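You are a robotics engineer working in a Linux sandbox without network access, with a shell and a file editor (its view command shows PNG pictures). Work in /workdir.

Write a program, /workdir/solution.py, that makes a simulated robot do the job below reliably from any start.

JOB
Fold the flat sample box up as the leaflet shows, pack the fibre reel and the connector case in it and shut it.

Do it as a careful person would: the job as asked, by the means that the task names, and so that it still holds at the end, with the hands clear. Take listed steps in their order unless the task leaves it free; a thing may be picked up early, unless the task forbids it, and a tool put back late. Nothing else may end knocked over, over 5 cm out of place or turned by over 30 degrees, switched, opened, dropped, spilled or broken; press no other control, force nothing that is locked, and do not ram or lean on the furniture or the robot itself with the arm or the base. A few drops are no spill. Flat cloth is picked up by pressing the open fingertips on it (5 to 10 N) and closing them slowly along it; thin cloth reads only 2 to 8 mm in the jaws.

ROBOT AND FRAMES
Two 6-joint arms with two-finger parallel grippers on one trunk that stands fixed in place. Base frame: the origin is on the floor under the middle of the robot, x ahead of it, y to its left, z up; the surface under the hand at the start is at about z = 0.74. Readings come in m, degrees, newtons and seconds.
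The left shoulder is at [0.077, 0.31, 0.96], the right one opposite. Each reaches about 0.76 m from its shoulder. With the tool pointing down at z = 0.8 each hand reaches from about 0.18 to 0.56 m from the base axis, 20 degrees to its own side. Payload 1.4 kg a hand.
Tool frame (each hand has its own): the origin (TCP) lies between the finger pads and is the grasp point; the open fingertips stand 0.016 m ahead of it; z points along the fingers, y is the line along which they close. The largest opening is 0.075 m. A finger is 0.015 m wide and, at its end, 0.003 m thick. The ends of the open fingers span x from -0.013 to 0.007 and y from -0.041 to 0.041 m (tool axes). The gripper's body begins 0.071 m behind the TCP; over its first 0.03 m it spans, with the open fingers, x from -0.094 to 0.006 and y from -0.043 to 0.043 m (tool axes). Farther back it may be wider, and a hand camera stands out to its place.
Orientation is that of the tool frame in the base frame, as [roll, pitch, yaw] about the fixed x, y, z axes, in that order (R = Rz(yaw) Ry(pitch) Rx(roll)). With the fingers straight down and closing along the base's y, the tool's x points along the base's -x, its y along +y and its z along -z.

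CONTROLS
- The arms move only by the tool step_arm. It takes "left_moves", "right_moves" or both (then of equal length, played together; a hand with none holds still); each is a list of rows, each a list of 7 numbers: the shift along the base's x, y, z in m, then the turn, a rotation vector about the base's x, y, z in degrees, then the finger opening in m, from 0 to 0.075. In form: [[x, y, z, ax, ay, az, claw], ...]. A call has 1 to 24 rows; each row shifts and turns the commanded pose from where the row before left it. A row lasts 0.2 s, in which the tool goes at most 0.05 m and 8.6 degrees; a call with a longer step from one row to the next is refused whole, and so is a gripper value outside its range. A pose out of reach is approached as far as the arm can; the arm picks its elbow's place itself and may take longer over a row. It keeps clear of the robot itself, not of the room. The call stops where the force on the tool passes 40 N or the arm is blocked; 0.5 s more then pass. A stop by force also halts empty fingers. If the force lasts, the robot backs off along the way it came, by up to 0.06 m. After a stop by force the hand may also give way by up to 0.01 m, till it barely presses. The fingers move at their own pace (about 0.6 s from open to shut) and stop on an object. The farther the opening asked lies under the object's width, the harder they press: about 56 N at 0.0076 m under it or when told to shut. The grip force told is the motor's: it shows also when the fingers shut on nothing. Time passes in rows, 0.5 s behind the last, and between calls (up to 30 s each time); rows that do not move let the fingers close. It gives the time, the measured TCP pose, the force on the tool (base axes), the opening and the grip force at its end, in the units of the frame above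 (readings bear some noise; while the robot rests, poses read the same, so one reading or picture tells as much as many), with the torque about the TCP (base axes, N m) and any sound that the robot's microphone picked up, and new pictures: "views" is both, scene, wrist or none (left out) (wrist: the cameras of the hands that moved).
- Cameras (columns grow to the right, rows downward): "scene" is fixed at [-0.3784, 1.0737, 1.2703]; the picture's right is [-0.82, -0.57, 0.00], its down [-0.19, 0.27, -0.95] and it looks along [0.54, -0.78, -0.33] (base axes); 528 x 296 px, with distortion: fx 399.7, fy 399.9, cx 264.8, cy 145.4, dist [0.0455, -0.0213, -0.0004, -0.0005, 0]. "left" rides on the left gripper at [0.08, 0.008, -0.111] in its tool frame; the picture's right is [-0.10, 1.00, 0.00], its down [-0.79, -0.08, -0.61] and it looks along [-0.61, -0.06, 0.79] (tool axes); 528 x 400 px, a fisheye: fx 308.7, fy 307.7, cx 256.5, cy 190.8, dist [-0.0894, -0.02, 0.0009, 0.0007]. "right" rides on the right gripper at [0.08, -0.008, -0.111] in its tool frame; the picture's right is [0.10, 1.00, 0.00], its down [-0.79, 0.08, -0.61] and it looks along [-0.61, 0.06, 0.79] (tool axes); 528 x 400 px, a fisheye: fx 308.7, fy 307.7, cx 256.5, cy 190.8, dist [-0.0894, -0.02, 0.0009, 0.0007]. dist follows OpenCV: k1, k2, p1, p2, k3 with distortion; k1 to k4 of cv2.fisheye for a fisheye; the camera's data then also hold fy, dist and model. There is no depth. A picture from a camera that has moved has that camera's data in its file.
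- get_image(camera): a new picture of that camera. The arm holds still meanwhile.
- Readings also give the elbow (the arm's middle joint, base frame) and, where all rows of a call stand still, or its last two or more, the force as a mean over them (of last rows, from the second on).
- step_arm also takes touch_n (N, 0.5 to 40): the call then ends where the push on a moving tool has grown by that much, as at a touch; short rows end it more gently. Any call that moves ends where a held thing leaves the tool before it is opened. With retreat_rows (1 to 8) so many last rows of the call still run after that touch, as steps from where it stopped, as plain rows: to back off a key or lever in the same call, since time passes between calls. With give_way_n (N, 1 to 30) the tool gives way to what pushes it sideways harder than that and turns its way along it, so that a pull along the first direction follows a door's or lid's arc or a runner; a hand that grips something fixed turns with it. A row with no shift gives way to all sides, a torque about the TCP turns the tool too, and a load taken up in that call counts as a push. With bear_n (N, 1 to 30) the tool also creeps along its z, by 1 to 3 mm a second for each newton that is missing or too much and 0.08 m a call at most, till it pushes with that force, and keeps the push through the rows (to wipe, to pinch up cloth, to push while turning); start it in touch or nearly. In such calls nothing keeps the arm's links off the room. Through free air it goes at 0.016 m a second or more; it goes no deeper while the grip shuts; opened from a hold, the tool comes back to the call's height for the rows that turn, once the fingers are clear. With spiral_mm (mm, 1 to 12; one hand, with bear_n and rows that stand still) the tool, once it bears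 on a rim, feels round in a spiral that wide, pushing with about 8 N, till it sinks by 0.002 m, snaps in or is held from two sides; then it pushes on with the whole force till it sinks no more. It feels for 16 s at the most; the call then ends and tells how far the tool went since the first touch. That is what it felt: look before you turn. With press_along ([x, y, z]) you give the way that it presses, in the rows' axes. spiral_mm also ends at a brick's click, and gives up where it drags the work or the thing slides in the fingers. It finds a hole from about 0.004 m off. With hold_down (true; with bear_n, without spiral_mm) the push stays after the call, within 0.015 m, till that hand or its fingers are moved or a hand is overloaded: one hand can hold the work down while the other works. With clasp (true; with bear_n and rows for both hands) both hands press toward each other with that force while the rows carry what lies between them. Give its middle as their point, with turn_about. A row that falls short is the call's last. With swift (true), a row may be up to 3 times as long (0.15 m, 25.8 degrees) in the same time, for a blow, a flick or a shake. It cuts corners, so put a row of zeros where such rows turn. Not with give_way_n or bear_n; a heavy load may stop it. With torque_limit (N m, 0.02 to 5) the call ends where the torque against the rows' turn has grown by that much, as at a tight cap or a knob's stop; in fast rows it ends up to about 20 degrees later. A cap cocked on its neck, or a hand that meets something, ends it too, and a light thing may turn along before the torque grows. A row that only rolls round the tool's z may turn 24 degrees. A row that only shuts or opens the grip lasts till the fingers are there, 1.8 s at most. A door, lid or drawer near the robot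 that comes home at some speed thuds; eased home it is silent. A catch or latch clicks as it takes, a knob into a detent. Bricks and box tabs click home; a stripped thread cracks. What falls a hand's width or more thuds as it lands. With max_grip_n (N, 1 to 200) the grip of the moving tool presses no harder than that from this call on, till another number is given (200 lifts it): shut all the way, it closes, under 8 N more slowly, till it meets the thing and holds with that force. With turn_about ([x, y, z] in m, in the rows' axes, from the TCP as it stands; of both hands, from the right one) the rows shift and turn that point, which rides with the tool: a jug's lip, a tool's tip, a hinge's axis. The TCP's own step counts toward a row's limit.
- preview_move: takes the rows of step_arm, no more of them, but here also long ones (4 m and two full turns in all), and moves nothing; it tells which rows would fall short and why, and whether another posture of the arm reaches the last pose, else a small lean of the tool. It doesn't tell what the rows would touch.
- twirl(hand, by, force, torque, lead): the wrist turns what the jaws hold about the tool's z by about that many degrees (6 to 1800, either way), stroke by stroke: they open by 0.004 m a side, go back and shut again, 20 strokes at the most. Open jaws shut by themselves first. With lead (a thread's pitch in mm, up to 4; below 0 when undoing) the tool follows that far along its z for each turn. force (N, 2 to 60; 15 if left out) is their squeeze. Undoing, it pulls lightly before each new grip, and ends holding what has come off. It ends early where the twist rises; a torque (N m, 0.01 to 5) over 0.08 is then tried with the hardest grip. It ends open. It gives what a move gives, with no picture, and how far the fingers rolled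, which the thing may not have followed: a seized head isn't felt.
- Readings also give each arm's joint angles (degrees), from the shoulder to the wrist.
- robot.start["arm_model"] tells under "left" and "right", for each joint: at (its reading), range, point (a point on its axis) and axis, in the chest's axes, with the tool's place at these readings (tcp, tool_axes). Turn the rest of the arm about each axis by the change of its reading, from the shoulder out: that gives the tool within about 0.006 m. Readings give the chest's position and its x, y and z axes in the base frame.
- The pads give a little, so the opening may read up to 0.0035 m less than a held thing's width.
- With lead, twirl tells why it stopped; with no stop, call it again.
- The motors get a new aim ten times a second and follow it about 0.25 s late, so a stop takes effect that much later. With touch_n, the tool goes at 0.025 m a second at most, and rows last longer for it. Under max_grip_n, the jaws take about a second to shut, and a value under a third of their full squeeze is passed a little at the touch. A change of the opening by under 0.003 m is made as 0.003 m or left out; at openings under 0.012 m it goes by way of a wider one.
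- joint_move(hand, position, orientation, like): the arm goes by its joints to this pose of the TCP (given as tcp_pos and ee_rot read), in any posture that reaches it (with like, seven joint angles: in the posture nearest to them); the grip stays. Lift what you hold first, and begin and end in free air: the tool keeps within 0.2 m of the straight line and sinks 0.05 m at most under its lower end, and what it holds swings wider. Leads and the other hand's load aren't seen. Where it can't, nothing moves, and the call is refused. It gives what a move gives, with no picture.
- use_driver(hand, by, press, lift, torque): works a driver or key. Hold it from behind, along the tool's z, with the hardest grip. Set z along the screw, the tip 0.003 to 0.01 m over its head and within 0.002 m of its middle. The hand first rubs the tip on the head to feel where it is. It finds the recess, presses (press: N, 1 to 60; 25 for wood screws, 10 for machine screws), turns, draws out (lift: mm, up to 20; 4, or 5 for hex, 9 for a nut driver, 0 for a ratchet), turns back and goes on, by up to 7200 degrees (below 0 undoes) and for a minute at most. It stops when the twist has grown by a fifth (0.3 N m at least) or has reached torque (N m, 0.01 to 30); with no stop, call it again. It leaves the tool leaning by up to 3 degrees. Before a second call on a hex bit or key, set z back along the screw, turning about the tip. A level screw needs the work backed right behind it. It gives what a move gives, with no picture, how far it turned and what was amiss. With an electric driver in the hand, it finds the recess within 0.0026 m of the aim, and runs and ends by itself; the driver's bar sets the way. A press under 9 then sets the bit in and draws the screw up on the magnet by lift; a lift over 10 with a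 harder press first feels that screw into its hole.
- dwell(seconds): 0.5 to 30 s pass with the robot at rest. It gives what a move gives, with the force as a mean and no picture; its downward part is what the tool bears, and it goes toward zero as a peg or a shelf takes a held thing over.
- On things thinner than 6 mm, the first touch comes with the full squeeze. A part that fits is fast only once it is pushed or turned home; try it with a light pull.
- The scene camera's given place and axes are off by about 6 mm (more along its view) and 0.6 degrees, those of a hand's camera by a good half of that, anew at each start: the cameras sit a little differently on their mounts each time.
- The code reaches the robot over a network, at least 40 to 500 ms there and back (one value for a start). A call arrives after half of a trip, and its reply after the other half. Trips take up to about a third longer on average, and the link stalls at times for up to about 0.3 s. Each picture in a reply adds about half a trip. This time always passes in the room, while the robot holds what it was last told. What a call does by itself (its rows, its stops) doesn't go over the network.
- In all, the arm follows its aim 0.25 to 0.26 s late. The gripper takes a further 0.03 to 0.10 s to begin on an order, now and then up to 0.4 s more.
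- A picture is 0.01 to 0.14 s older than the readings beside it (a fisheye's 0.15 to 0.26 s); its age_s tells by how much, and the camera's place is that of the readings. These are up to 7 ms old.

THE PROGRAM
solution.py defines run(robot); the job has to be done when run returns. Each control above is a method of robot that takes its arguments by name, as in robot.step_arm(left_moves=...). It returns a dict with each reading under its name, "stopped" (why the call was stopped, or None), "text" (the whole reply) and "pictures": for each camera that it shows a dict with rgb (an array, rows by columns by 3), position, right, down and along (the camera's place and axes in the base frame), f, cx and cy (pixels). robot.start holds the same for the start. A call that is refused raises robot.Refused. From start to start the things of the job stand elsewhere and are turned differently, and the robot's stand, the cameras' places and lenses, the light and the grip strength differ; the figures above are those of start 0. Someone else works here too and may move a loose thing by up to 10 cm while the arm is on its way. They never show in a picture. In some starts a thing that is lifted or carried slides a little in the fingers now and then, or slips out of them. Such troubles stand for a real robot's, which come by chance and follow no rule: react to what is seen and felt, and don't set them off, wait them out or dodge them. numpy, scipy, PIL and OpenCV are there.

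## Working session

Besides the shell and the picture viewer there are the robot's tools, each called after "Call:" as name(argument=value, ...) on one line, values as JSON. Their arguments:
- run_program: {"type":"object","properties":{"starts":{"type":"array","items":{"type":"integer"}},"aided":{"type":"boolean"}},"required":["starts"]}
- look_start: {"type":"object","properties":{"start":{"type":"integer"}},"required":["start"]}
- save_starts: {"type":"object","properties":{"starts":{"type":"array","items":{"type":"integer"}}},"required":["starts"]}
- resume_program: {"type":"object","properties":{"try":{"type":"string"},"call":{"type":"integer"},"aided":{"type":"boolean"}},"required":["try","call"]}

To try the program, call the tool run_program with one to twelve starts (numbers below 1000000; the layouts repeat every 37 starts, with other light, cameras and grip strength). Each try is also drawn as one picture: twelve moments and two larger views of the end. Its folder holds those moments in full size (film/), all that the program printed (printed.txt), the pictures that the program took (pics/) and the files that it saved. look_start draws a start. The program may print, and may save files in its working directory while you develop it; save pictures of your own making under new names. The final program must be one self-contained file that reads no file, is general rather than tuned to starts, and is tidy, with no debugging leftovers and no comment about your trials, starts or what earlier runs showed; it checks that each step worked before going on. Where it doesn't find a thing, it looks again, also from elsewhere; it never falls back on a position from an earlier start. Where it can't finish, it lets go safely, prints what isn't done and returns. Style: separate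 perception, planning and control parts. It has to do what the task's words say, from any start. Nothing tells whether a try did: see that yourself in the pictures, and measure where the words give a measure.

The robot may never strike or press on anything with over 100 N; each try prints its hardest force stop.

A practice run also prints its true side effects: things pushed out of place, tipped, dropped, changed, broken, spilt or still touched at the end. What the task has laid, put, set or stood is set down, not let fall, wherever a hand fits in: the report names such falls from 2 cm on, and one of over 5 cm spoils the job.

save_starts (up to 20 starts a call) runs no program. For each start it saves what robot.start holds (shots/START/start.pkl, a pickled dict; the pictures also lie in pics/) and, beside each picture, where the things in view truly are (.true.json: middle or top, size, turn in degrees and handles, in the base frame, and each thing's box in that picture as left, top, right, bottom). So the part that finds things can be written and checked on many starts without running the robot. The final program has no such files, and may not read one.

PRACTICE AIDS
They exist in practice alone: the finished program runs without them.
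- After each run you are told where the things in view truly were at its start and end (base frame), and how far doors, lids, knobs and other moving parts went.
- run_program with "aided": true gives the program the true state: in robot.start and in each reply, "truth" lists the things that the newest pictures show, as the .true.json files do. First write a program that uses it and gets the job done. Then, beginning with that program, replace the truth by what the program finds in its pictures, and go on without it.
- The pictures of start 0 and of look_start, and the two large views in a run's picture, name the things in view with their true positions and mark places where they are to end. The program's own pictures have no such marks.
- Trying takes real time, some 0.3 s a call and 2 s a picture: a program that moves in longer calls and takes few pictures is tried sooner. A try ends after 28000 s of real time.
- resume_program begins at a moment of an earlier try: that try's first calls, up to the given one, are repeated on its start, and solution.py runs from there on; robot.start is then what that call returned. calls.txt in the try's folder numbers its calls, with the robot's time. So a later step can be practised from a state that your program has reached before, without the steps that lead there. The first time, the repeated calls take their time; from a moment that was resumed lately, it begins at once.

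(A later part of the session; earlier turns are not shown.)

```bash
cd /workdir; cat src/00_head.py src/50_ctl.py src/60_plan.py
```

```text
"""Fold the flat sample box, pack the fibre reel and the connector case, and shut the lid.

Parts: geometry, models of the arm and of the box, perception, calibration, control,
planning, and the job itself. Lengths are in metres, poses are 4x4 matrices.
"""
from contextlib import contextmanager
from itertools import product

import cv2
import numpy as np
from scipy.ndimage import map_coordinates
from scipy.optimize import least_squares
from scipy.spatial import ConvexHull
from scipy.spatial.distance import cdist
from scipy.spatial.transform import Rotation

HANDS = ("left", "right")
TABLE_Z = 0.74
UP = np.array([0.0, 0.0, 1.0])
inv = np.linalg.inv
norm = np.linalg.norm


class Trouble(Exception):
    """A step of the job could not be done."""


# ---------------------------------------------------------------------------
# Geometry
# ---------------------------------------------------------------------------

def turn(axis, angle):
    """Rotation matrix about a unit axis, angle in radians."""
    x, y, z = axis
    k = np.array([[0.0, -z, y], [z, 0.0, -x], [-y, x, 0.0]])
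    return np.eye(3) + np.sin(angle) * k + (1 - np.cos(angle)) * k @ k


def rx(degrees):
    return turn((1, 0, 0), np.radians(degrees))


def ry(degrees):
    return turn((0, 1, 0), np.radians(degrees))


def rz(degrees):
    return turn((0, 0, 1), np.radians(degrees))


def frame(position=(0, 0, 0), rotation=np.eye(3)):
    pose = np.eye(4)
    pose[:3, :3] = rotation
    pose[:3, 3] = position
    return pose


def hinge(point, axis, angle):
    """Motion that turns about the line through point along axis."""
    rotation = turn(axis, angle)
    return frame(np.asarray(point) - rotation @ point, rotation)


def apply(pose, points):
    return np.asarray(points, float) @ pose[:3, :3].T + pose[:3, 3]


def from_vector(v):
    """Pose from a shift and a rotation vector."""
    angle = norm(v[3:6])
    return frame(v[:3], turn(np.asarray(v[3:6]) / angle, angle) if angle > 1e-12 else np.eye(3))


def rotation_vector(rotation):
    return Rotation.from_matrix(rotation[:3, :3]).as_rotvec()


def to_vector(pose):
    return np.r_[pose[:3, 3], rotation_vector(pose)]


def blend(a, b, t):
    """Pose at the share t of the straight way from a to b."""
    swing = from_vector(np.r_[0, 0, 0, t * rotation_vector(b[:3, :3] @ a[:3, :3].T)])
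    return frame(a[:3, 3] + t * (b[:3, 3] - a[:3, 3]), swing[:3, :3] @ a[:3, :3])


def on_table(x, y, yaw):
    return frame((x, y, TABLE_Z), turn((0, 0, 1), yaw))


def heading(pose):
    return np.arctan2(pose[1, 0], pose[0, 0])


def wrap(angle):
    return (angle + np.pi) % (2 * np.pi) - np.pi


# ---------------------------------------------------------------------------
# Control
# ---------------------------------------------------------------------------

def read_pose(reading, hand):
    rotation = Rotation.from_euler("xyz", reading[hand + "_ee_rot"], degrees=True).as_matrix()
    return frame(reading[hand + "_tcp_pos"], rotation)


class Goal:
    """A tool pose with the finger opening and the force that the tool is to exert there.

    The force is given in base axes; it acts at the point `at` of the tool frame.
    `box` is how the box will be by then, where the move itself shifts it.
    """

    def __init__(self, pose, width=None, force=(0, 0, 0), at=(0, 0, TIP), box=None):
        self.pose, self.width, self.box = pose, width, box
        self.force, self.at = np.asarray(force, float), at
        self.wrench = np.r_[force, np.cross(pose[:3, :3] @ at, force)].astype(float)

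    def plus(self, force):
        return Goal(self.pose, self.width, self.force + force, self.at, self.box)


class Servo:
    """One soft arm. Its command leads the aim by what friction and the wanted force take."""

    def __init__(self, hand, reading):
        self.hand = hand
        self.command = read_pose(reading, hand)
        self.width = reading[hand + "_width"]
        self.wrench = np.zeros(6)
        self.band = np.radians([[0, -0.1, -0.25, 0, 0, 0], [0] * 6]).T
        self.doubt = np.tile(np.diag(np.radians([0.25, 0.12]) ** 2), (6, 1, 1))
        self.drag = np.zeros(6)
        self.play = np.zeros(6)
        self.aim = self.learnt_at = inverse(hand, self.command)
        self.update(reading)

    def update(self, reading):
        q = np.radians(np.delete(reading[self.hand + "_joint angles"], 2))
        finer = inverse(self.hand, read_pose(reading, self.hand))
        if finer is not None and abs(finer - q).max() < 0.004:
            q = (q + finer) / 2
        commanded = inverse(self.hand, self.command)
        if commanded is not None:
            self.strain = commanded - q
            self.play = GEAR_PLAY * np.tanh(2 * np.degrees(self.strain))
        self.q = q - self.play

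    def row(self, q, width, wrench):
        """The row that aims the joints at q."""
        half = friction_band(q) + GEAR_PLAY + self.band[:, 1]
        self.drag = np.clip(self.drag + 10 * (q - self.aim) / half, -1, 1)
        self.aim, self.width, self.wrench = q, width, wrench
        lead = self.band[:, 0] + self.drag * half
        motors = q + lead + strain_for(self.hand, q, wrench)[0]
        target = forward(self.hand, np.clip(motors, *(JOINT_RANGES + (0.01, -0.01)).T))
        shift = target[:3, 3] - self.command[:3, 3]
        swing = np.degrees(rotation_vector(target @ inv(self.command)))
        self.command = target
        return np.r_[shift, swing, width]

    def learn(self):
        """After a move through free air: what the dragged joints miss is missing in their lead.
        A Kalman filter keeps the middle and the extra width of each joint's friction band."""
        change = min(norm((self.aim - self.learnt_at)[1:4]), 0.5) / np.sin(self.aim[2] - 0.2) ** 2
        self.doubt[:, 0, 0] += (np.array([0.003, 0.008, 0.01, 0.006, 0.003, 0.003]) * change) ** 2 + 0.0005 ** 2
        self.learnt_at = self.aim
        for j in np.flatnonzero(abs(self.drag) > 0.99):
            sides = np.array([1, np.sign(self.drag[j])])
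            gain = self.doubt[j] @ sides / (sides @ self.doubt[j] @ sides + np.radians(0.22) ** 2)
            self.band[j] += gain * np.clip(self.aim[j] - self.q[j], -0.025, 0.025)
            self.doubt[j] -= np.outer(gain, sides @ self.doubt[j])


class Rig:
    """Both arms, driven by true tool poses in the base frame."""

    def __init__(self, robot):
        self.robot, self.reading = robot, robot.start
        self.servos = {hand: Servo(hand, robot.start) for hand in HANDS}
        self.calibration = Calibration()
        self.clicks = 0

    def model(self, hand):
        return self.calibration.models[hand]

    def tool(self, hand):
        """Where the tool is."""
        return self.model(hand).tool(self.servos[hand].q)

    def aim(self, hand):
        """Where the tool was last sent."""
        return self.model(hand).tool(self.servos[hand].aim)

    def width(self, hand):
        return self.reading[hand + "_width"]

    def joints(self, hand, pose):
        q = self.model(hand).joints(pose)
        if joint_room(q) < 0:
            raise Trouble(f"the {hand} hand cannot reach {pose[:3, 3].round(3)}")
        return q

    def play(self, tracks, **options):
        """Play lists of (joint angles, opening, wrench), one list a hand, side by side."""
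        count = max(len(track) for track in tracks.values())
        rows = {hand: [] for hand in tracks}
        for i in range(count):
            steps = {hand: self.servos[hand].row(*track[min(i, len(track) - 1)])
                     for hand, track in tracks.items()}
            parts = int(max(max(norm(s[:3]) / 0.048, norm(s[3:6]) / 8.3) for s in steps.values())) + 1
            for hand, step in steps.items():
                rows[hand] += [[float(v) for v in (*step[:6] / parts, step[6])]] * parts
        count = len(next(iter(rows.values())))
        calls = -(-count // 24)
        for first in range(0, count, -(-count // calls)):
            last = first + -(-count // calls)
            self.reading = self.robot.step_arm(
                **{hand + "_moves": moves[first:last] for hand, moves in rows.items()}, **options)
            self.clicks += str(self.reading.get("heard")).count("click")
            if self.reading["stopped"]:
                break
        upset = self.reading["stopped"] or "out of reach" in self.reading["text"]
        for hand, servo in self.servos.items():
            if upset and hand in tracks:
                servo.command = read_pose(self.reading, hand)
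            servo.update(self.reading)
            if upset and hand in tracks:
                servo.aim, servo.drag, servo.wrench = servo.q, np.zeros(6), np.zeros(6)
        return not upset

    def line(self, hand, goals, step=0.008, degrees=3):
        """Track through goals on straight lines from the present aim; it eases out and rests."""
        servo = self.servos[hand]
        poses, widths, wrenches, marks = [self.aim(hand)], [servo.width], [servo.wrench], [0.0]
        for goal in goals:
            goal = goal if isinstance(goal, Goal) else Goal(goal)
            marks.append(marks[-1] + max(norm(goal.pose[:3, 3] - poses[-1][:3, 3]) / step,
                                         np.degrees(norm(rotation_vector(goal.pose @ inv(poses[-1])))) / degrees,
                                         norm(goal.wrench[:3] - wrenches[-1][:3]) / 4, 0.3))
            poses.append(goal.pose)
            widths.append(widths[-1] if goal.width is None else goal.width)
            wrenches.append(goal.wrench)
        speeds = np.r_[0.5, np.ones(max(0, int(marks[-1] - 0.5))), 0.6, 0.25]
        track = []
        for at in np.interp(np.cumsum(speeds) * marks[-1] / speeds.sum(), marks, range(len(marks))):
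            i = min(int(at), len(marks) - 2)
            t = at - i
            track.append((self.joints(hand, blend(poses[i], poses[i + 1], t)),
                          widths[i] + t * (widths[i + 1] - widths[i]),
                          wrenches[i] + t * (wrenches[i + 1] - wrenches[i])))
        return track + track[-1:]

    def swing(self, hand, way, width):
        """Track through joint angles, for long ways through free air."""
        way = np.array([self.servos[hand].aim, *way])
        marks = np.cumsum([0, *(np.degrees(abs(np.diff(way, axis=0)) / (4, 3.5, 5, 6, 6, 7.5)).max(1) + 0.01)])
        speeds = np.r_[0.35, 0.7, np.ones(max(0, int(marks[-1] - 1.5))), 0.7, 0.4, 0.15, 0]
        at = marks[-1] * np.cumsum(speeds) / speeds.sum()
        joints = np.array([np.interp(at, marks, angles) for angles in way.T]).T
        return [(q, width, np.zeros(6)) for q in joints]

    def move(self, hand, *goals, step=0.008, degrees=3, **options):
        return self.play({hand: self.line(hand, goals, step, degrees)}, **options)

    def grip(self, hand, width, rows=4, **options):
        servo = self.servos[hand]
        return self.play({hand: [(servo.aim, width, servo.wrench)] * rows}, **options)

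    def grasp(self, hand, force):
        """Shut the fingers with a force; returns the opening at which they stop."""
        self.grip(hand, 0.0, rows=7, max_grip_n=force)
        return self.width(hand)

    def settle(self, hand, tolerance=0.002, tries=2):
        """In free air, nudge the joints that lie farthest off until the fingertips are where they were sent."""
        servo = self.servos[hand]
        servo.learn()
        for _ in range(tries):
            error = servo.aim - servo.q
            motion = jacobian(hand, servo.q)
            misses = (motion[:3] + np.cross(motion[3:].T, TIP * self.tool(hand)[:3, 2]).T) * error
            if norm(misses.sum(1)) < tolerance:
                break
            choices = np.array(list(product((0, 1), repeat=6)))
            scatter = (norm(motion[:3], axis=0) * np.radians(0.15)) ** 2
            left = norm((1 - choices) @ misses.T, axis=1) ** 2 + choices @ scatter
            chosen = choices[left.argmin()] > 0
            if not chosen.any():
                break
            same = chosen & (servo.drag * np.sign(error) > 0.99)
            servo.band[same, 0] += 0.4 * error[same]
            servo.drag = np.where(chosen, np.sign(error), 0.6 * servo.drag)
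            self.grip(hand, servo.width, rows=2)
            servo.learn()

    def look(self, hand):
        """A new picture from a hand's camera, placed by the calibration."""
        picture = Picture(self.robot.get_image(camera=hand)["pictures"][hand])
        if hand in self.calibration.mounts:
            picture.pose = self.tool(hand) @ self.calibration.mounts[hand]
        return picture


# ---------------------------------------------------------------------------
# Planning
# ---------------------------------------------------------------------------

HOVER = 0.06        # height from which the hands come down on their work
AMPLE = 0.015       # leeway beyond which more is of no use


def stance(camera_side, lean=0, roll=0):
    """Tool orientation, fingers down. camera_side is the heading of the tool's x in degrees;
    lean tips the hand toward its camera, roll toward its +y finger."""
    return rz(camera_side) @ rx(180) @ ry(-lean) @ rx(roll)


def tilted(direction, angle, camera_side):
    """Tool orientation with the hand tipped by an angle toward a heading."""
    return turn(rz(direction)[:, 1], np.radians(angle)) @ stance(camera_side)


def placed(point, rotation, at=(0, 0, TIP)):
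    """Tool pose that puts its point `at` on a point."""
    return frame(np.asarray(point) - rotation @ at, rotation)


def lowest_corner(rotation):
    """The point of the shut fingertips that meets a level surface."""
    corners = np.array(list(product((-0.005, 0.007), (-0.003, 0.003), [TIP])))
    weights = np.exp(-(corners - corners[0]) @ rotation[2] / 0.0004)
    return weights @ corners / weights.sum()


def other(hand):
    return HANDS[hand == "left"]


def rest_pose(hand):
    return frame((0.31, 0.38 if hand == "left" else -0.38, 0.93), stance(180))


class Room:
    """The table's near edge and left end, and the leaflet, whose frame has x pointing away from its foot."""

    def __init__(self, edge, end, leaflet):
        self.edge, self.end, self.leaflet = edge, end, leaflet

    def leaflet_gap(self, balls):
        x, y, z = apply(inv(self.leaflet), balls[:, :3]).T
        sides = np.array([0.47 * z - 0.88 * x, abs(y) - 0.215, z - 0.27])
        return (norm(np.maximum(sides, 0), axis=0) + np.minimum(sides.max(0), 0) - balls[:, 3]).min()


class Item:
    """A thing to be packed: a block or a disc at a pose on the table."""

    SIZES = {"reel": np.array([0.054, 0.054, 0.026]), "case": np.array([0.081, 0.047, 0.024])}

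    def __init__(self, name, pose):
        self.name, self.pose, self.size = name, pose, self.SIZES[name]

    def gap(self, balls):
        local = carried(inv(self.pose), balls)
        return gap_to_block(local, self.size * (-0.5, -0.5, 0), self.size * (0.5, 0.5, 1))

    def gap_to_outline(self, points):
        """Distance in plan to the convex outline of some points."""
        borders = ConvexHull(points[:, :2]).equations
        reach = 0.027 if self.name == "reel" else abs(borders[:, :2] @ self.pose[:2, :2]) @ self.size[:2] / 2
        return (borders[:, :2] @ self.pose[:2, 3] + borders[:, 2] - reach).max()


class Reach:
    """What one hand would do at some goals: its leeway and the room that its arm would take."""

    def __init__(self, hand, leeway, balls=None, sent=None, share=1.0, stretch=0.0):
        self.hand, self.leeway, self.balls, self.sent = hand, leeway, balls, sent
        self.share, self.stretch = share, stretch

    def leeway_to(self, reach):
        return min(gap_between(self.balls, reach.balls) - 0.008, gap_between(self.sent, reach.sent) - 0.02)


class Planner:
    """Chooses stances and ways that keep clear of the robot, the room and the box."""

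    def __init__(self, rig, room, box):
        self.rig, self.room, self.box = rig, room, box
        self.items = {}

    def leeway(self, balls, sent, box, touched):
        gaps = [min(gap_to_block(sent, *block) for block in BODY_BLOCKS) - 0.02,
                self.room.leaflet_gap(balls) - 0.012,
                (balls[BULK, 2] - balls[BULK, 3]).min() - TABLE_Z - 0.004,
                box.gap(balls[BULK]), 2 * box.gap(balls[FINGERS], touched)]
        gaps += [item.gap(balls) for name, item in self.items.items() if name not in touched]
        return min(gaps)

    def reach(self, hand, goals, box=None, touched=()):
        """Judge goals for one hand; `touched` names what its fingers are meant to meet."""
        model, leeway, share = self.rig.model(hand), 1.0, 1.0
        joints = []
        for goal in goals:
            joints.append(model.joints(goal.pose))
            leeway = min(leeway, 0.0015 * (joint_room(joints[-1]) - 2))
            if leeway < 0:
                return Reach(hand, leeway - 0.05)
        for goal in goals[:1] + goals[1:][-1:]:
            leeway = min(leeway, 0.003 * (joint_room(model.joints(frame(HOVER * UP) @ goal.pose)) - 1))
        balls, guarded = [], []
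        for goal, q in zip(goals, joints):
            strain, given = strain_for(hand, q, goal.wrench)
            balls.append(model.hull(q, goal.width))
            sent = hull(hand, q + strain, goal.width)
            guarded += [sent[GUARDED], balls[-1][GUARDED]]
            leeway = min(leeway, 0.003 * joint_room(q + strain),
                         self.leeway(balls[-1], sent, goal.box or box or self.box, touched))
            share = min(share, given)
        stretch = max(0, 60 - np.degrees(min(q[2] for q in joints)))
        return Reach(hand, leeway, np.concatenate(balls), np.concatenate(guarded), share, stretch)

    def parked(self, hand):
        """The room that a hand takes where it is."""
        servo = self.rig.servos[hand]
        balls = self.rig.model(hand).hull(servo.q, servo.width)
        sent = hull(hand, servo.q + servo.strain, servo.width)
        return Reach(hand, 1.0, balls, np.r_[balls[GUARDED], sent[GUARDED]])

    @staticmethod
    def worth(reach, cost, beside=None):
        leeway = reach.leeway
        if beside is not None and leeway > -0.02:
            leeway = min(leeway, reach.leeway_to(beside))
        return min(leeway, AMPLE) + 3 * min(leeway, 0) - cost

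    def ranked(self, hand, options, box=None, touched=(), beside=None):
        """Options (anything with key goals and a cost) as (worth, option, reach), best first."""
        judged = [(option, self.reach(hand, option.keys(), box, touched)) for option in options]
        ranking = [(self.worth(reach, option.cost + 0.03 * (1 - reach.share) + option.FINE * reach.stretch, beside),
                    option, reach) for option, reach in judged]
        return sorted(ranking, key=lambda entry: -entry[0])

    def best_pair(self, firsts, seconds, cost=lambda a, b: 0):
        """The best two options, one from each ranking, that can be carried out side by side."""
        best = (-np.inf, None, None)
        for worth_a, a, reach_a in firsts:
            for worth_b, b, reach_b in seconds:
                bound = min(worth_a, worth_b) + 0.3 * max(worth_a, worth_b) - cost(a, b)
                if bound > best[0] and reach_a.balls is not None and reach_b.balls is not None:
                    apart = reach_a.leeway_to(reach_b)
                    worth = bound + min(apart - AMPLE, 0) + 3 * min(apart, 0)
                    if worth > best[0]:
                        best = (worth, a, b)
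        return best

    def route(self, hand, end, width):
        """Joint angles by way of which a hand gets to the angles `end`, and the leeway that they lack."""
        model, start = self.rig.model(hand), self.rig.servos[hand].aim
        beside = self.parked(other(hand))

        def raised(q, height):
            pose = model.tool(q)
            inward = np.r_[sided(hand, frame(JOINT_POINTS[0]))[:2, 3] - pose[:2, 3], 0]
            higher = [model.joints(frame(height * UP + share * inward) @ pose) for share in (0, 0.07, 0.15)]
            return next((angles for angles in higher if joint_room(angles) > 1), q)

        def free(q):
            balls = model.hull(q, width)
            here = Reach(hand, 1.0, balls, balls[GUARDED])
            return min(self.leeway(balls, balls, self.box, ()), self.box.gap(balls), here.leeway_to(beside),
                       (balls[FINGERS, 2] - balls[FINGERS, 3]).min() - TABLE_Z)

        def lack(way):
            joints = spread_out([start, *way, end], np.radians(4))
            tips = np.array([model.tool(q)[:3, 3] for q in joints])
            wanted = np.minimum(ends + 0.25 * cdist(tips, tips[[0, -1]]) - 0.003, 0.02).min(1)
            return max(need - free(q) for need, q in zip(wanted, joints))

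        ends = np.array([free(start), free(end)])
        rest = model.joints(rest_pose(hand))
        ways = [[]] + [[raised(start, height), raised(end, height)] for height in (0.05, 0.11, 0.17)]
        for height in (0.04, 0.12):
            first, last = raised(start, height), raised(end, height)
            ways += [[first, np.r_[first[:5], last[5]], last], [first, np.r_[last[:5], first[5]], last],
                     [first, np.r_[rest[:5], first[5]], np.r_[rest[:5], last[5]], last]]
        best = ([], np.inf)
        for way in ways:
            best = min(best, (way + [end], lack(way)), key=lambda entry: entry[1])
            if best[1] <= 0:
                break
        return best[0], max(best[1], -ends[1])


def spread_out(points, step):
    """Points along a polyline, at most a step apart in every coordinate."""
    legs = [np.linspace(a, b, int(abs(b - a).max() / step) + 2)[1:] for a, b in zip(points, points[1:])]
    return np.concatenate([points[:1], *legs])
```

```bash
cd /workdir; cat src/62_ways.py
```

```text
CREASE_MOMENT = 1.25    # N m for each metre of crease

# kind of panel: reach from crease to edge, length of crease, places along it, places of the holding hand
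FOLDS = {
    "side": (0.043, 0.146, (-0.04, 0, 0.03), (0.06, 0.085), (-0.045, 0, 0.045)),
    "wing": (0.035, 0.132, (-0.012, 0.015, 0.04), (0.055, 0.08), (-0.025, 0.005, 0.04)),
    "flap": (0.035, 0.157, (-0.045, 0, 0.045), (0.055, 0.07), (-0.045, 0, 0.045)),
    "front": (0.0915, 0.174, (-0.015, 0.015), (0.06, 0.085), (-0.045, 0, 0.045)),
    "lid": (0.178, 0.164, (-0.035, 0, 0.035), (0.018,), (-0.035, 0, 0.035)),
    "back": (0.221, 0.173, (-0.04, 0, 0.04), (0.03, 0.06), (-0.045, 0, 0.045)),
}


def kind(name):
    return name[0] if isinstance(name, tuple) else name


class Hold:
    """Shut fingers that press a spot of the card onto the table. Until then the spot stands off by `sprung`."""

    FINE = 0.0001

    def __init__(self, hand, spot, rotation, press, cost=0.0):
        self.hand, self.spot, self.rotation, self.press, self.cost = hand, spot, rotation, press, cost
        self.corner = lowest_corner(rotation)
        self.sprung = np.zeros(3)

    def goal(self, height=0.0, force=(0, 0, 0), sprung=0.0):
        point = self.spot + height * UP + sprung * self.sprung
        return Goal(placed(point, self.rotation, self.corner), 0.0, force, self.corner)

    def pressing(self, against=(0, 0, 0)):
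        """Press, and meet the level part of a force that the other hand puts on the card."""
        along = self.rotation[:, 2] * 0.3 * self.press * max(0, 1 - norm(against) / 3)
        return self.goal(0, (along - against) * (1, 1, 0) - self.press * UP)

    def keys(self):
        return [self.pressing()]

    @classmethod
    def options(cls, hand, spots, press):
        s = 1 if hand == "left" else -1
        for spot, direction, angle, camera in product(spots, (75, 105, 135), (12, 27, 40), (-90, 90, 180)):
            yield cls(hand, spot, tilted(s * direction, angle, s * (direction + camera)), press, 0.0001 * angle)


class Drag(Hold):
    """Fingers that press on the card and slide it over the table."""

    def __init__(self, hand, spot, rotation, shift, cost=0.0):
        super().__init__(hand, spot, rotation, 8.0, cost)
        self.shift = shift

    def sliding(self, share):
        force = self.press * (0.55 * self.shift / norm(self.shift) - UP)
        pose = placed(self.spot + share * self.shift, self.rotation, self.corner)
        return Goal(pose, 0.0, force, self.corner)

    def keys(self):
        return [self.sliding(0), self.sliding(1)]

    @classmethod
    def options(cls, hand, spots, shift):
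        s = 1 if hand == "left" else -1
        for (rank, spot), angle, camera in product(enumerate(spots), (3, 15), (90, 135, 180, 225)):
            rotation = tilted(np.degrees(np.arctan2(0.3 * s - spot[1], 0.06 - spot[0])), angle, s * camera)
            yield cls(hand, spot, rotation, shift, 0.0002 * angle + 0.003 * rank)


class Carry:
    """Fingers that take a standing wall by its faces and lead the box to another pose."""

    FINE = 0.0002

    def __init__(self, hand, grasp, opening, poses, cost=0.0):
        self.hand, self.grasp, self.opening, self.poses, self.cost = hand, grasp, opening, poses, cost

    def goal(self, pose, height=0.0, width=0.0):
        return Goal(frame(height * UP) @ pose @ self.grasp, width)

    def keys(self):
        return ([self.goal(self.poses[0], 0, self.opening)]
                + [self.goal(pose, 0, 0.03) for pose in self.poses[::max(1, len(self.poses) // 3)][1:] + self.poses[-1:]])

    @classmethod
    def options(cls, hand, box, wall, poses):
        opening = min(OPEN, 0.024 + 2 * WALL * abs(np.cos(np.radians(box.angle(wall)))))
        for along, camera, lean in product((0, -0.04, 0.04), (90, -90), (0, -18, 18)):
            grasp = box.crease(wall, along) @ placed((0.003 * (wall == "front"), 0, 0.02), ry(2) @ stance(camera, lean))
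            yield cls(hand, inv(box.pose) @ grasp, opening, poses, 0.0002 * abs(lean) + 0.02 * abs(along))


class Stroke:
    """The way of the fingertips round a crease, in the crease's frame; angles are the panel's."""

    FINE, STEER = 0.0005, 0
    MIDDLE = np.array([0.001, 0, TIP])

    def __init__(self, hand, crease, length, moment, camera, tilt, lean, cost=0.0):
        self.hand, self.crease, self.length, self.moment, self.cost = hand, crease, length, moment, cost
        self.camera, self.tilt, self.lean = camera, tilt, lean

    def rotation(self, angle):
        return ry(-self.tilt) @ stance(self.camera, self.lean)

    def ahead(self, direction, angle=0):
        """How far the shut fingertips reach from their middle in a direction."""
        along = self.rotation(angle)[::2].T @ direction
        return abs(along[:2]) @ (0.006, 0.003)

    def goal(self, tip, force=(0, 0), angle=0):
        pose = self.crease @ placed((tip[0], 0, tip[1]), self.rotation(angle), self.MIDDLE)
        return Goal(pose, 0.0, self.crease[:3, :3] @ (force[0], 0, force[1]))

    def tip_of(self, tool):
        return apply(inv(self.crease) @ tool, self.MIDDLE)[::2]

    @staticmethod
    def axes(angle):
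        """Directions out along the panel and round the crease."""
        cosine, sine = np.cos(np.radians(angle)), np.sin(np.radians(angle))
        return np.array([-cosine, sine]), np.array([sine, cosine])

    def behind(self, angle, radius):
        """Where the fingertips are when they push on the panel's outer face."""
        out, onward = self.axes(angle)
        return radius * out - (CARD / 2 + self.ahead(onward, angle)) * onward

    def progress(self, tool, near):
        """The angle, near a guess, that the stroke has come to, and how far the tool is off its way there."""
        angles = near + np.arange(-40, 25, 0.5)
        misses = [norm(self.tip_of(self.pushing(angle).pose) - self.tip_of(tool)) for angle in angles]
        return angles[np.argmin(misses)], min(misses)

    def force(self, angle, inward, share=1.0):
        out, onward = self.axes(angle)
        return share * self.moment / self.length * onward - inward * out


class Prise(Stroke):
    """Upright fingertips bear on the cut edge of a long flat panel and lift it by friction."""

    TOP, GRIP = 26, 6.5

    def offset(self):
        return np.array([-self.ahead((1, 0)), self.ahead((0, -1))])

    def tip(self, angle):
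        out, onward = self.axes(angle)
        return self.length * out - CARD / 2 * onward + self.offset()

    def keys(self):
        return [self.goal(self.tip(0) - (0.012, 0)), self.goal(self.tip(14), self.force(14, self.GRIP, 1.2)),
                self.goal(self.tip(self.TOP), self.force(self.TOP, self.GRIP, 0.82))]

    @classmethod
    def options(cls, hand, crease, length, moment):
        for camera in (90, -90):
            yield cls(hand, crease, length, moment, camera, -1, 0)


class Lift(Stroke):
    """Slanting fingers stand on the table under a panel's edge and lift the edge that lies on them."""

    INSIDE, LYING, TOP = 0.014, 0.012, 60

    def low(self, inside=INSIDE):
        """The tips on the table, so far inside the edge of the flat panel."""
        return np.array([inside - self.length - self.ahead((1, 0)), self.ahead((0, -1)) - CARD / 2])

    def anchored(self):
        goal = self.goal(self.low() - (0, 0.001))
        return Goal(goal.pose, 0.0, 3 * goal.pose[:3, 2])

    def start(self):
        """About the angle of the panel when its edge lies on the fingers and its crease on the table."""
        return np.degrees(self.LYING / self.length)

    def tip(self, angle):
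        return self.low() + self.length * (self.axes(angle)[0] - self.axes(self.start())[0])

    def pushing(self, angle, share=1.0):
        inward = np.interp(angle + self.tilt, (45, 90), (1.1, 0.5)) * self.moment / self.length
        return self.goal(self.tip(angle), self.force(angle, max(inward * min(share, 1.5), 0.3), share))

    def keys(self):
        return [self.goal(self.low(-0.022) + (0, 0.03)), self.anchored(),
                self.pushing(self.start() + 5), self.pushing(self.TOP)]

    @classmethod
    def options(cls, hand, crease, length, moment):
        for camera, tilt, lean in product((90, -90), (45, 35), (0, 15, -15)):
            yield cls(hand, crease, length, moment, camera, tilt, lean, 0.0002 * (45 - tilt + abs(lean)))


class Pinch(Stroke):
    """Slanting open fingers go round an edge that stands off the table, shut on it and turn its panel up.

    `rocking` is the motion by which the box has been tipped to get the edge off the table.
    The turn goes round the panel's crease, or round the next one, which lies `root` beyond it."""

    DEPTH = 0.017

    def __init__(self, *arguments, start, turn, root, rocking):
        super().__init__(*arguments)
        self.start, self.turn, self.root, self.rocking = start, turn, root, rocking
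        self.aligned = 90 - self.tilt

    def forked(self, angle, below=0.0, above=0.0, short=0.0):
        """The lower finger at the edge and the upper fingertip on the panel, or with these gaps, or short of it."""
        (up, across), (out, onward) = self.axes(self.aligned), self.axes(angle)
        slant = np.radians(max(self.aligned - angle, 0))
        width = min(self.DEPTH * np.tan(slant) + CARD / np.cos(slant) + below + above, OPEN)
        tip = self.length * out - CARD / 2 * onward - self.DEPTH * up + (width / 2 - below) * across - (short, 0)
        return Goal(self.rocking @ self.goal(tip).pose, width)

    def fork(self, short=0.0):
        return self.forked(self.start, 0.008, 0.028, short)

    def turned(self, share):
        pivot = self.crease @ frame((self.root, 0, 0))
        pose = inv(self.rocking) @ self.forked(self.aligned).pose
        return Goal(frame(0.002 * UP) @ pivot @ frame((0, 0, 0), ry(share * self.turn)) @ inv(pivot) @ pose, 0.0)

    def keys(self):
        return [self.fork(0.04), self.fork(), self.forked(self.aligned), self.turned(0), self.turned(1)]

    @classmethod
    def options(cls, hand, crease, length, **details):
        for camera, tilt, lean, end in product((90, -90), (45, 35), (0, 17, -17), (105, 85)):
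            yield cls(hand, crease, length, 0, camera, tilt, lean, 0.0001 * (45 - tilt + abs(lean) + (105 - end) / 2),
                      turn=end + tilt - 90, **details)


class Sweep(Stroke):
    """The fingers reach under a lifted panel and lay it over, flat onto its parent."""

    STEER, depth = 350, 0.011

    def tip(self, angle):
        flush = 99 - self.tilt
        if angle >= flush:
            return self.behind(angle, self.length - self.depth)
        out, onward = self.axes(angle)
        up, forward = self.axes(flush)
        return self.length * out - CARD / 2 * onward - self.depth * up - self.ahead(forward) * forward

    def pushing(self, angle, share=1.0):
        return self.goal(self.tip(angle), self.force(angle - 6, 0, 1.08 * share * self.length / (self.length - self.depth)))

    def keys(self):
        return [self.pushing(45, 0), self.pushing(105), self.pushing(165)]

    @classmethod
    def options(cls, hand, crease, length, moment):
        for camera, tilt, lean in product((90, -90), (22, 33, 10), (0, 18, -18)):
            yield cls(hand, crease, length, moment, camera, tilt, lean, 0.0001 * (abs(22 - tilt) + abs(lean)))


class Tuck(Stroke):
    """The fingertips lead an ear round its upright crease. They push it low, to spare the side."""

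    def rotation(self, angle):
        down = -np.sign(self.crease[2, 1])
        upright = np.array([[1, 0, 0], [0, 0, down], [0, -down, 0]])
        tilt = np.interp(angle, (50, 135), (16, -11))
        return rx(down * tilt) @ rz(down * self.lean) @ ry(self.camera) @ upright

    def pushing(self, angle, share=1.0):
        return self.goal(self.behind(angle, self.length), self.force(angle, 0, share), angle)

    def ready(self, angle):
        return self.goal(self.behind(angle, self.length) - 0.024 * self.axes(angle)[1], angle=angle)

    def keys(self):
        return [self.ready(-30), self.pushing(90), self.pushing(160)]

    @classmethod
    def options(cls, hand, crease, length, moment):
        for camera, lean in product((0, -25, 25), (-3, -14, -25)):
            yield cls(hand, crease, length, moment, camera, 0, lean, 0.0001 * (abs(camera) + abs(lean + 12)))


class Roll(Stroke):
    """The inner finger of the open hand raises the front wall and rolls the inner wall over,
    while the outer finger backs the front wall. The angle is that of the inner wall."""

    RIM, RADIUS, DEPTH, THICK, SEAT = 0.0068, 0.029, 0.012, 0.009, 17

    def rotation(self, angle):
        return ry(-np.interp(angle, (200, 255), (self.tilt, 0))) @ stance(self.camera, self.lean)

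    def pushing(self, angle, share=1.0):
        wall = min(angle, 90)
        out, onward = self.axes(angle)
        rim = WALL * self.axes(wall)[0] + self.RIM * self.axes((wall + angle) / 2)[0]
        rotation = self.rotation(angle)
        across, up = ry(-np.interp(angle, (200, 255), (self.tilt, 0)))[::2, ::2].T
        if angle < 99 - self.tilt:
            tip = rim + (self.RADIUS + self.DEPTH) * out - self.DEPTH * self.axes(99 - self.tilt)[0]
        else:
            tip = rim + self.RADIUS * out
        pad = tip - CARD / 2 * onward - 0.003 * across * (across @ onward > 0)
        backing = pad[0] + CARD / 2 + np.interp(angle, (180, 215), (0.009, 0))
        width = 0.048 if angle < 180 else np.clip(backing / across[0], 0.0095, 0.048)
        middle = pad - across * width / 2
        lever = np.interp(angle, (80, 110), (self.length, self.RADIUS + self.RIM))
        push = self.moment / lever * onward - np.interp(angle, (30, 70, 120), (3, 1.5, 0)) * out
        if angle > 150:
            push = np.array([max(push[0], 0) + 1, push[1]])
        pose = self.crease @ placed((middle[0], 0, middle[1]), rotation, self.MIDDLE)
        return Goal(pose, width, share * self.crease[:3, :3] @ (push[0], 0, push[1]))

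    def astride(self, height, width, force=(0, 0), tilt=0):
        """The fingers on both sides of the rolled wall, the outer one at its face."""
        middle = self.crease @ frame((width / 2 - CARD / 2, 0, 0.028), ry(tilt))
        pose = middle @ placed((0, 0, height - 0.028), self.rotation(270), self.MIDDLE)
        return Goal(pose, width if width > self.THICK else 0.0, self.crease[:3, :3] @ (force[0], 0, force[1]))

    def seating(self, tilt):
        """Shut on the wall and leaning inward, the hand draws the inner wall down, and its tabs into their slots."""
        return self.astride(0.014, self.THICK, (0, -2), tilt)

    def keys(self):
        return [self.pushing(angle) for angle in (20, 90, 170)] + [self.astride(0.003, 0.029), self.seating(self.SEAT)]

    @classmethod
    def options(cls, hand, crease, length, moment):
        for camera, lean in product((90, -90), (0, 15, -15)):
            yield cls(hand, crease, length, moment, camera, 14, lean, 0.0002 * abs(lean))


class Close(Stroke):
    """The fingertips raise the back wall by the lid's hinge and then stroke forward along the lid, which shuts it.

    The angle is the back wall's. A lid that lies too low for the hand is first lifted by its edge."""

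    LID, NEAR = FLAP_Y - LID_Y, 0.009

    def __init__(self, *arguments, box, shuts):
        super().__init__(*arguments)
        self.box, self.shuts = box, shuts
        self.rest, self.roomy = box.angle("back") + box.angle("lid"), 116 - self.tilt
        self.low = self.rest < self.roomy - 12
        self.start = box.angle("back") + 0.18 * max(0, self.roomy - self.rest)
        edge = apply(inv(self.crease), box.on("lid", 0, FLAP_Y))
        self.depth = np.clip((edge[2] - 0.009) / np.cos(np.radians(self.tilt)), 0.02, 0.045)

    def rotation(self, angle):
        return ry(-np.interp(angle, (95, 165), (self.tilt, 12))) @ stance(self.camera, self.lean)

    def on_lid(self, wall, lid, tip, push, pull):
        """A goal for angles of the back wall and of the lid from level; the tip is given from the lid's hinge."""
        out, onward = self.axes(lid)
        goal = self.goal(WALL * self.axes(wall)[0] + tip, push * (onward + pull * out), lid)
        goal.box = self.box.folded({"back": wall, "lid": lid - wall})
        return goal

    def lifting(self, lid):
        wall = np.interp(lid, (self.rest, self.roomy), (self.box.angle("back"), self.start))
        flush, push = 104 - self.tilt, 0.8 * self.moment / self.LID * np.clip((lid - self.rest) / 25, 0, 1)
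        if lid >= flush:
            return self.on_lid(wall, lid, self.behind(lid, self.LID - self.depth), 1.3 * push, 0)
        up, forward = self.axes(flush)
        tip = self.LID * self.axes(lid)[0] - self.depth * up - (self.ahead(forward) + CARD / 2) * forward
        return self.on_lid(wall, lid, tip, push, np.interp(lid, (30, flush), (-0.6, 0)))

    def sliding(self, radius, drag=0.6):
        push = 0.55 * self.moment / max(radius, 0.045)
        return self.on_lid(self.start, self.roomy, self.behind(self.roomy, radius), push, -drag)

    def pushing(self, angle, share=1.0):
        lid = max(self.roomy + 0.3 * (angle - self.start), angle + max(self.box.angle("lid"), 28) + 7)
        lever = self.NEAR + WALL * np.cos(np.radians(lid - angle))
        return self.on_lid(angle, lid, self.behind(lid, self.NEAR), share * self.moment / lever,
                           np.interp(lid - angle, (35, 60), (0.15, 0.4)))

    def stroking(self, radius):
        first = self.pushing(90).box.angle("lid")
        fold = np.interp(radius, (self.NEAR, 0.022, 0.04, 0.065, 0.09), (first, max(first, 52), 70, 85, 90))
        push = 1.1 * self.moment / (radius + WALL * np.cos(np.radians(fold))) + np.interp(radius, (0.06, 0.11), (0, 1.5))
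        return self.on_lid(90, 90 + fold, self.behind(90 + fold, radius), push, 0.6)

    def ready(self):
        goal = self.lifting(self.rest) if self.low else self.pushing(self.start, 0)
        return Goal(frame(-0.02 * self.crease[:3, 0]) @ goal.pose, 0.0, box=self.box.folded({"lid": 90}))

    def keys(self):
        pushes = [self.pushing(angle) for angle in (self.start + 12, 90)]
        pushes[0].box = pushes[1].box
        return [self.ready()] + [self.lifting(self.roomy)] * int(self.low) + pushes + [self.stroking(0.06)] * self.shuts

    @classmethod
    def options(cls, hand, crease, length, moment, **details):
        for camera, tilt, lean in product((90, -90), (45, 36), (0, 18, -18)):
            yield cls(hand, crease, length, moment, camera, tilt, lean, 0.0002 * (45 - tilt + abs(lean) / 2), **details)


class Transfer:
    """Fingers that take an item by its sides and set it down elsewhere."""

    FINE = 0.0002

    def __init__(self, hand, item, grasp, target, cost=0.0):
        self.hand, self.item, self.grasp, self.target, self.cost = hand, item, grasp, target, cost
        self.loose = item.size[1] + 0.012

    def goal(self, pose, width, height=0.0):
        return Goal(frame(height * UP) @ pose @ self.grasp, width)

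    def keys(self):
        return [self.goal(self.item.pose, OPEN), self.goal(self.target, self.loose),
                self.goal(self.target, self.loose, 0.04)]

    @staticmethod
    def grasps(item):
        for camera, lean in product(range(0, 360, 30 if item.name == "reel" else 180), (0, 15, -15, 30, -28, 45)):
            yield placed((0, 0, 0.012), stance(camera, lean), (0, 0, 0.008)), 0.0001 * abs(lean)
```

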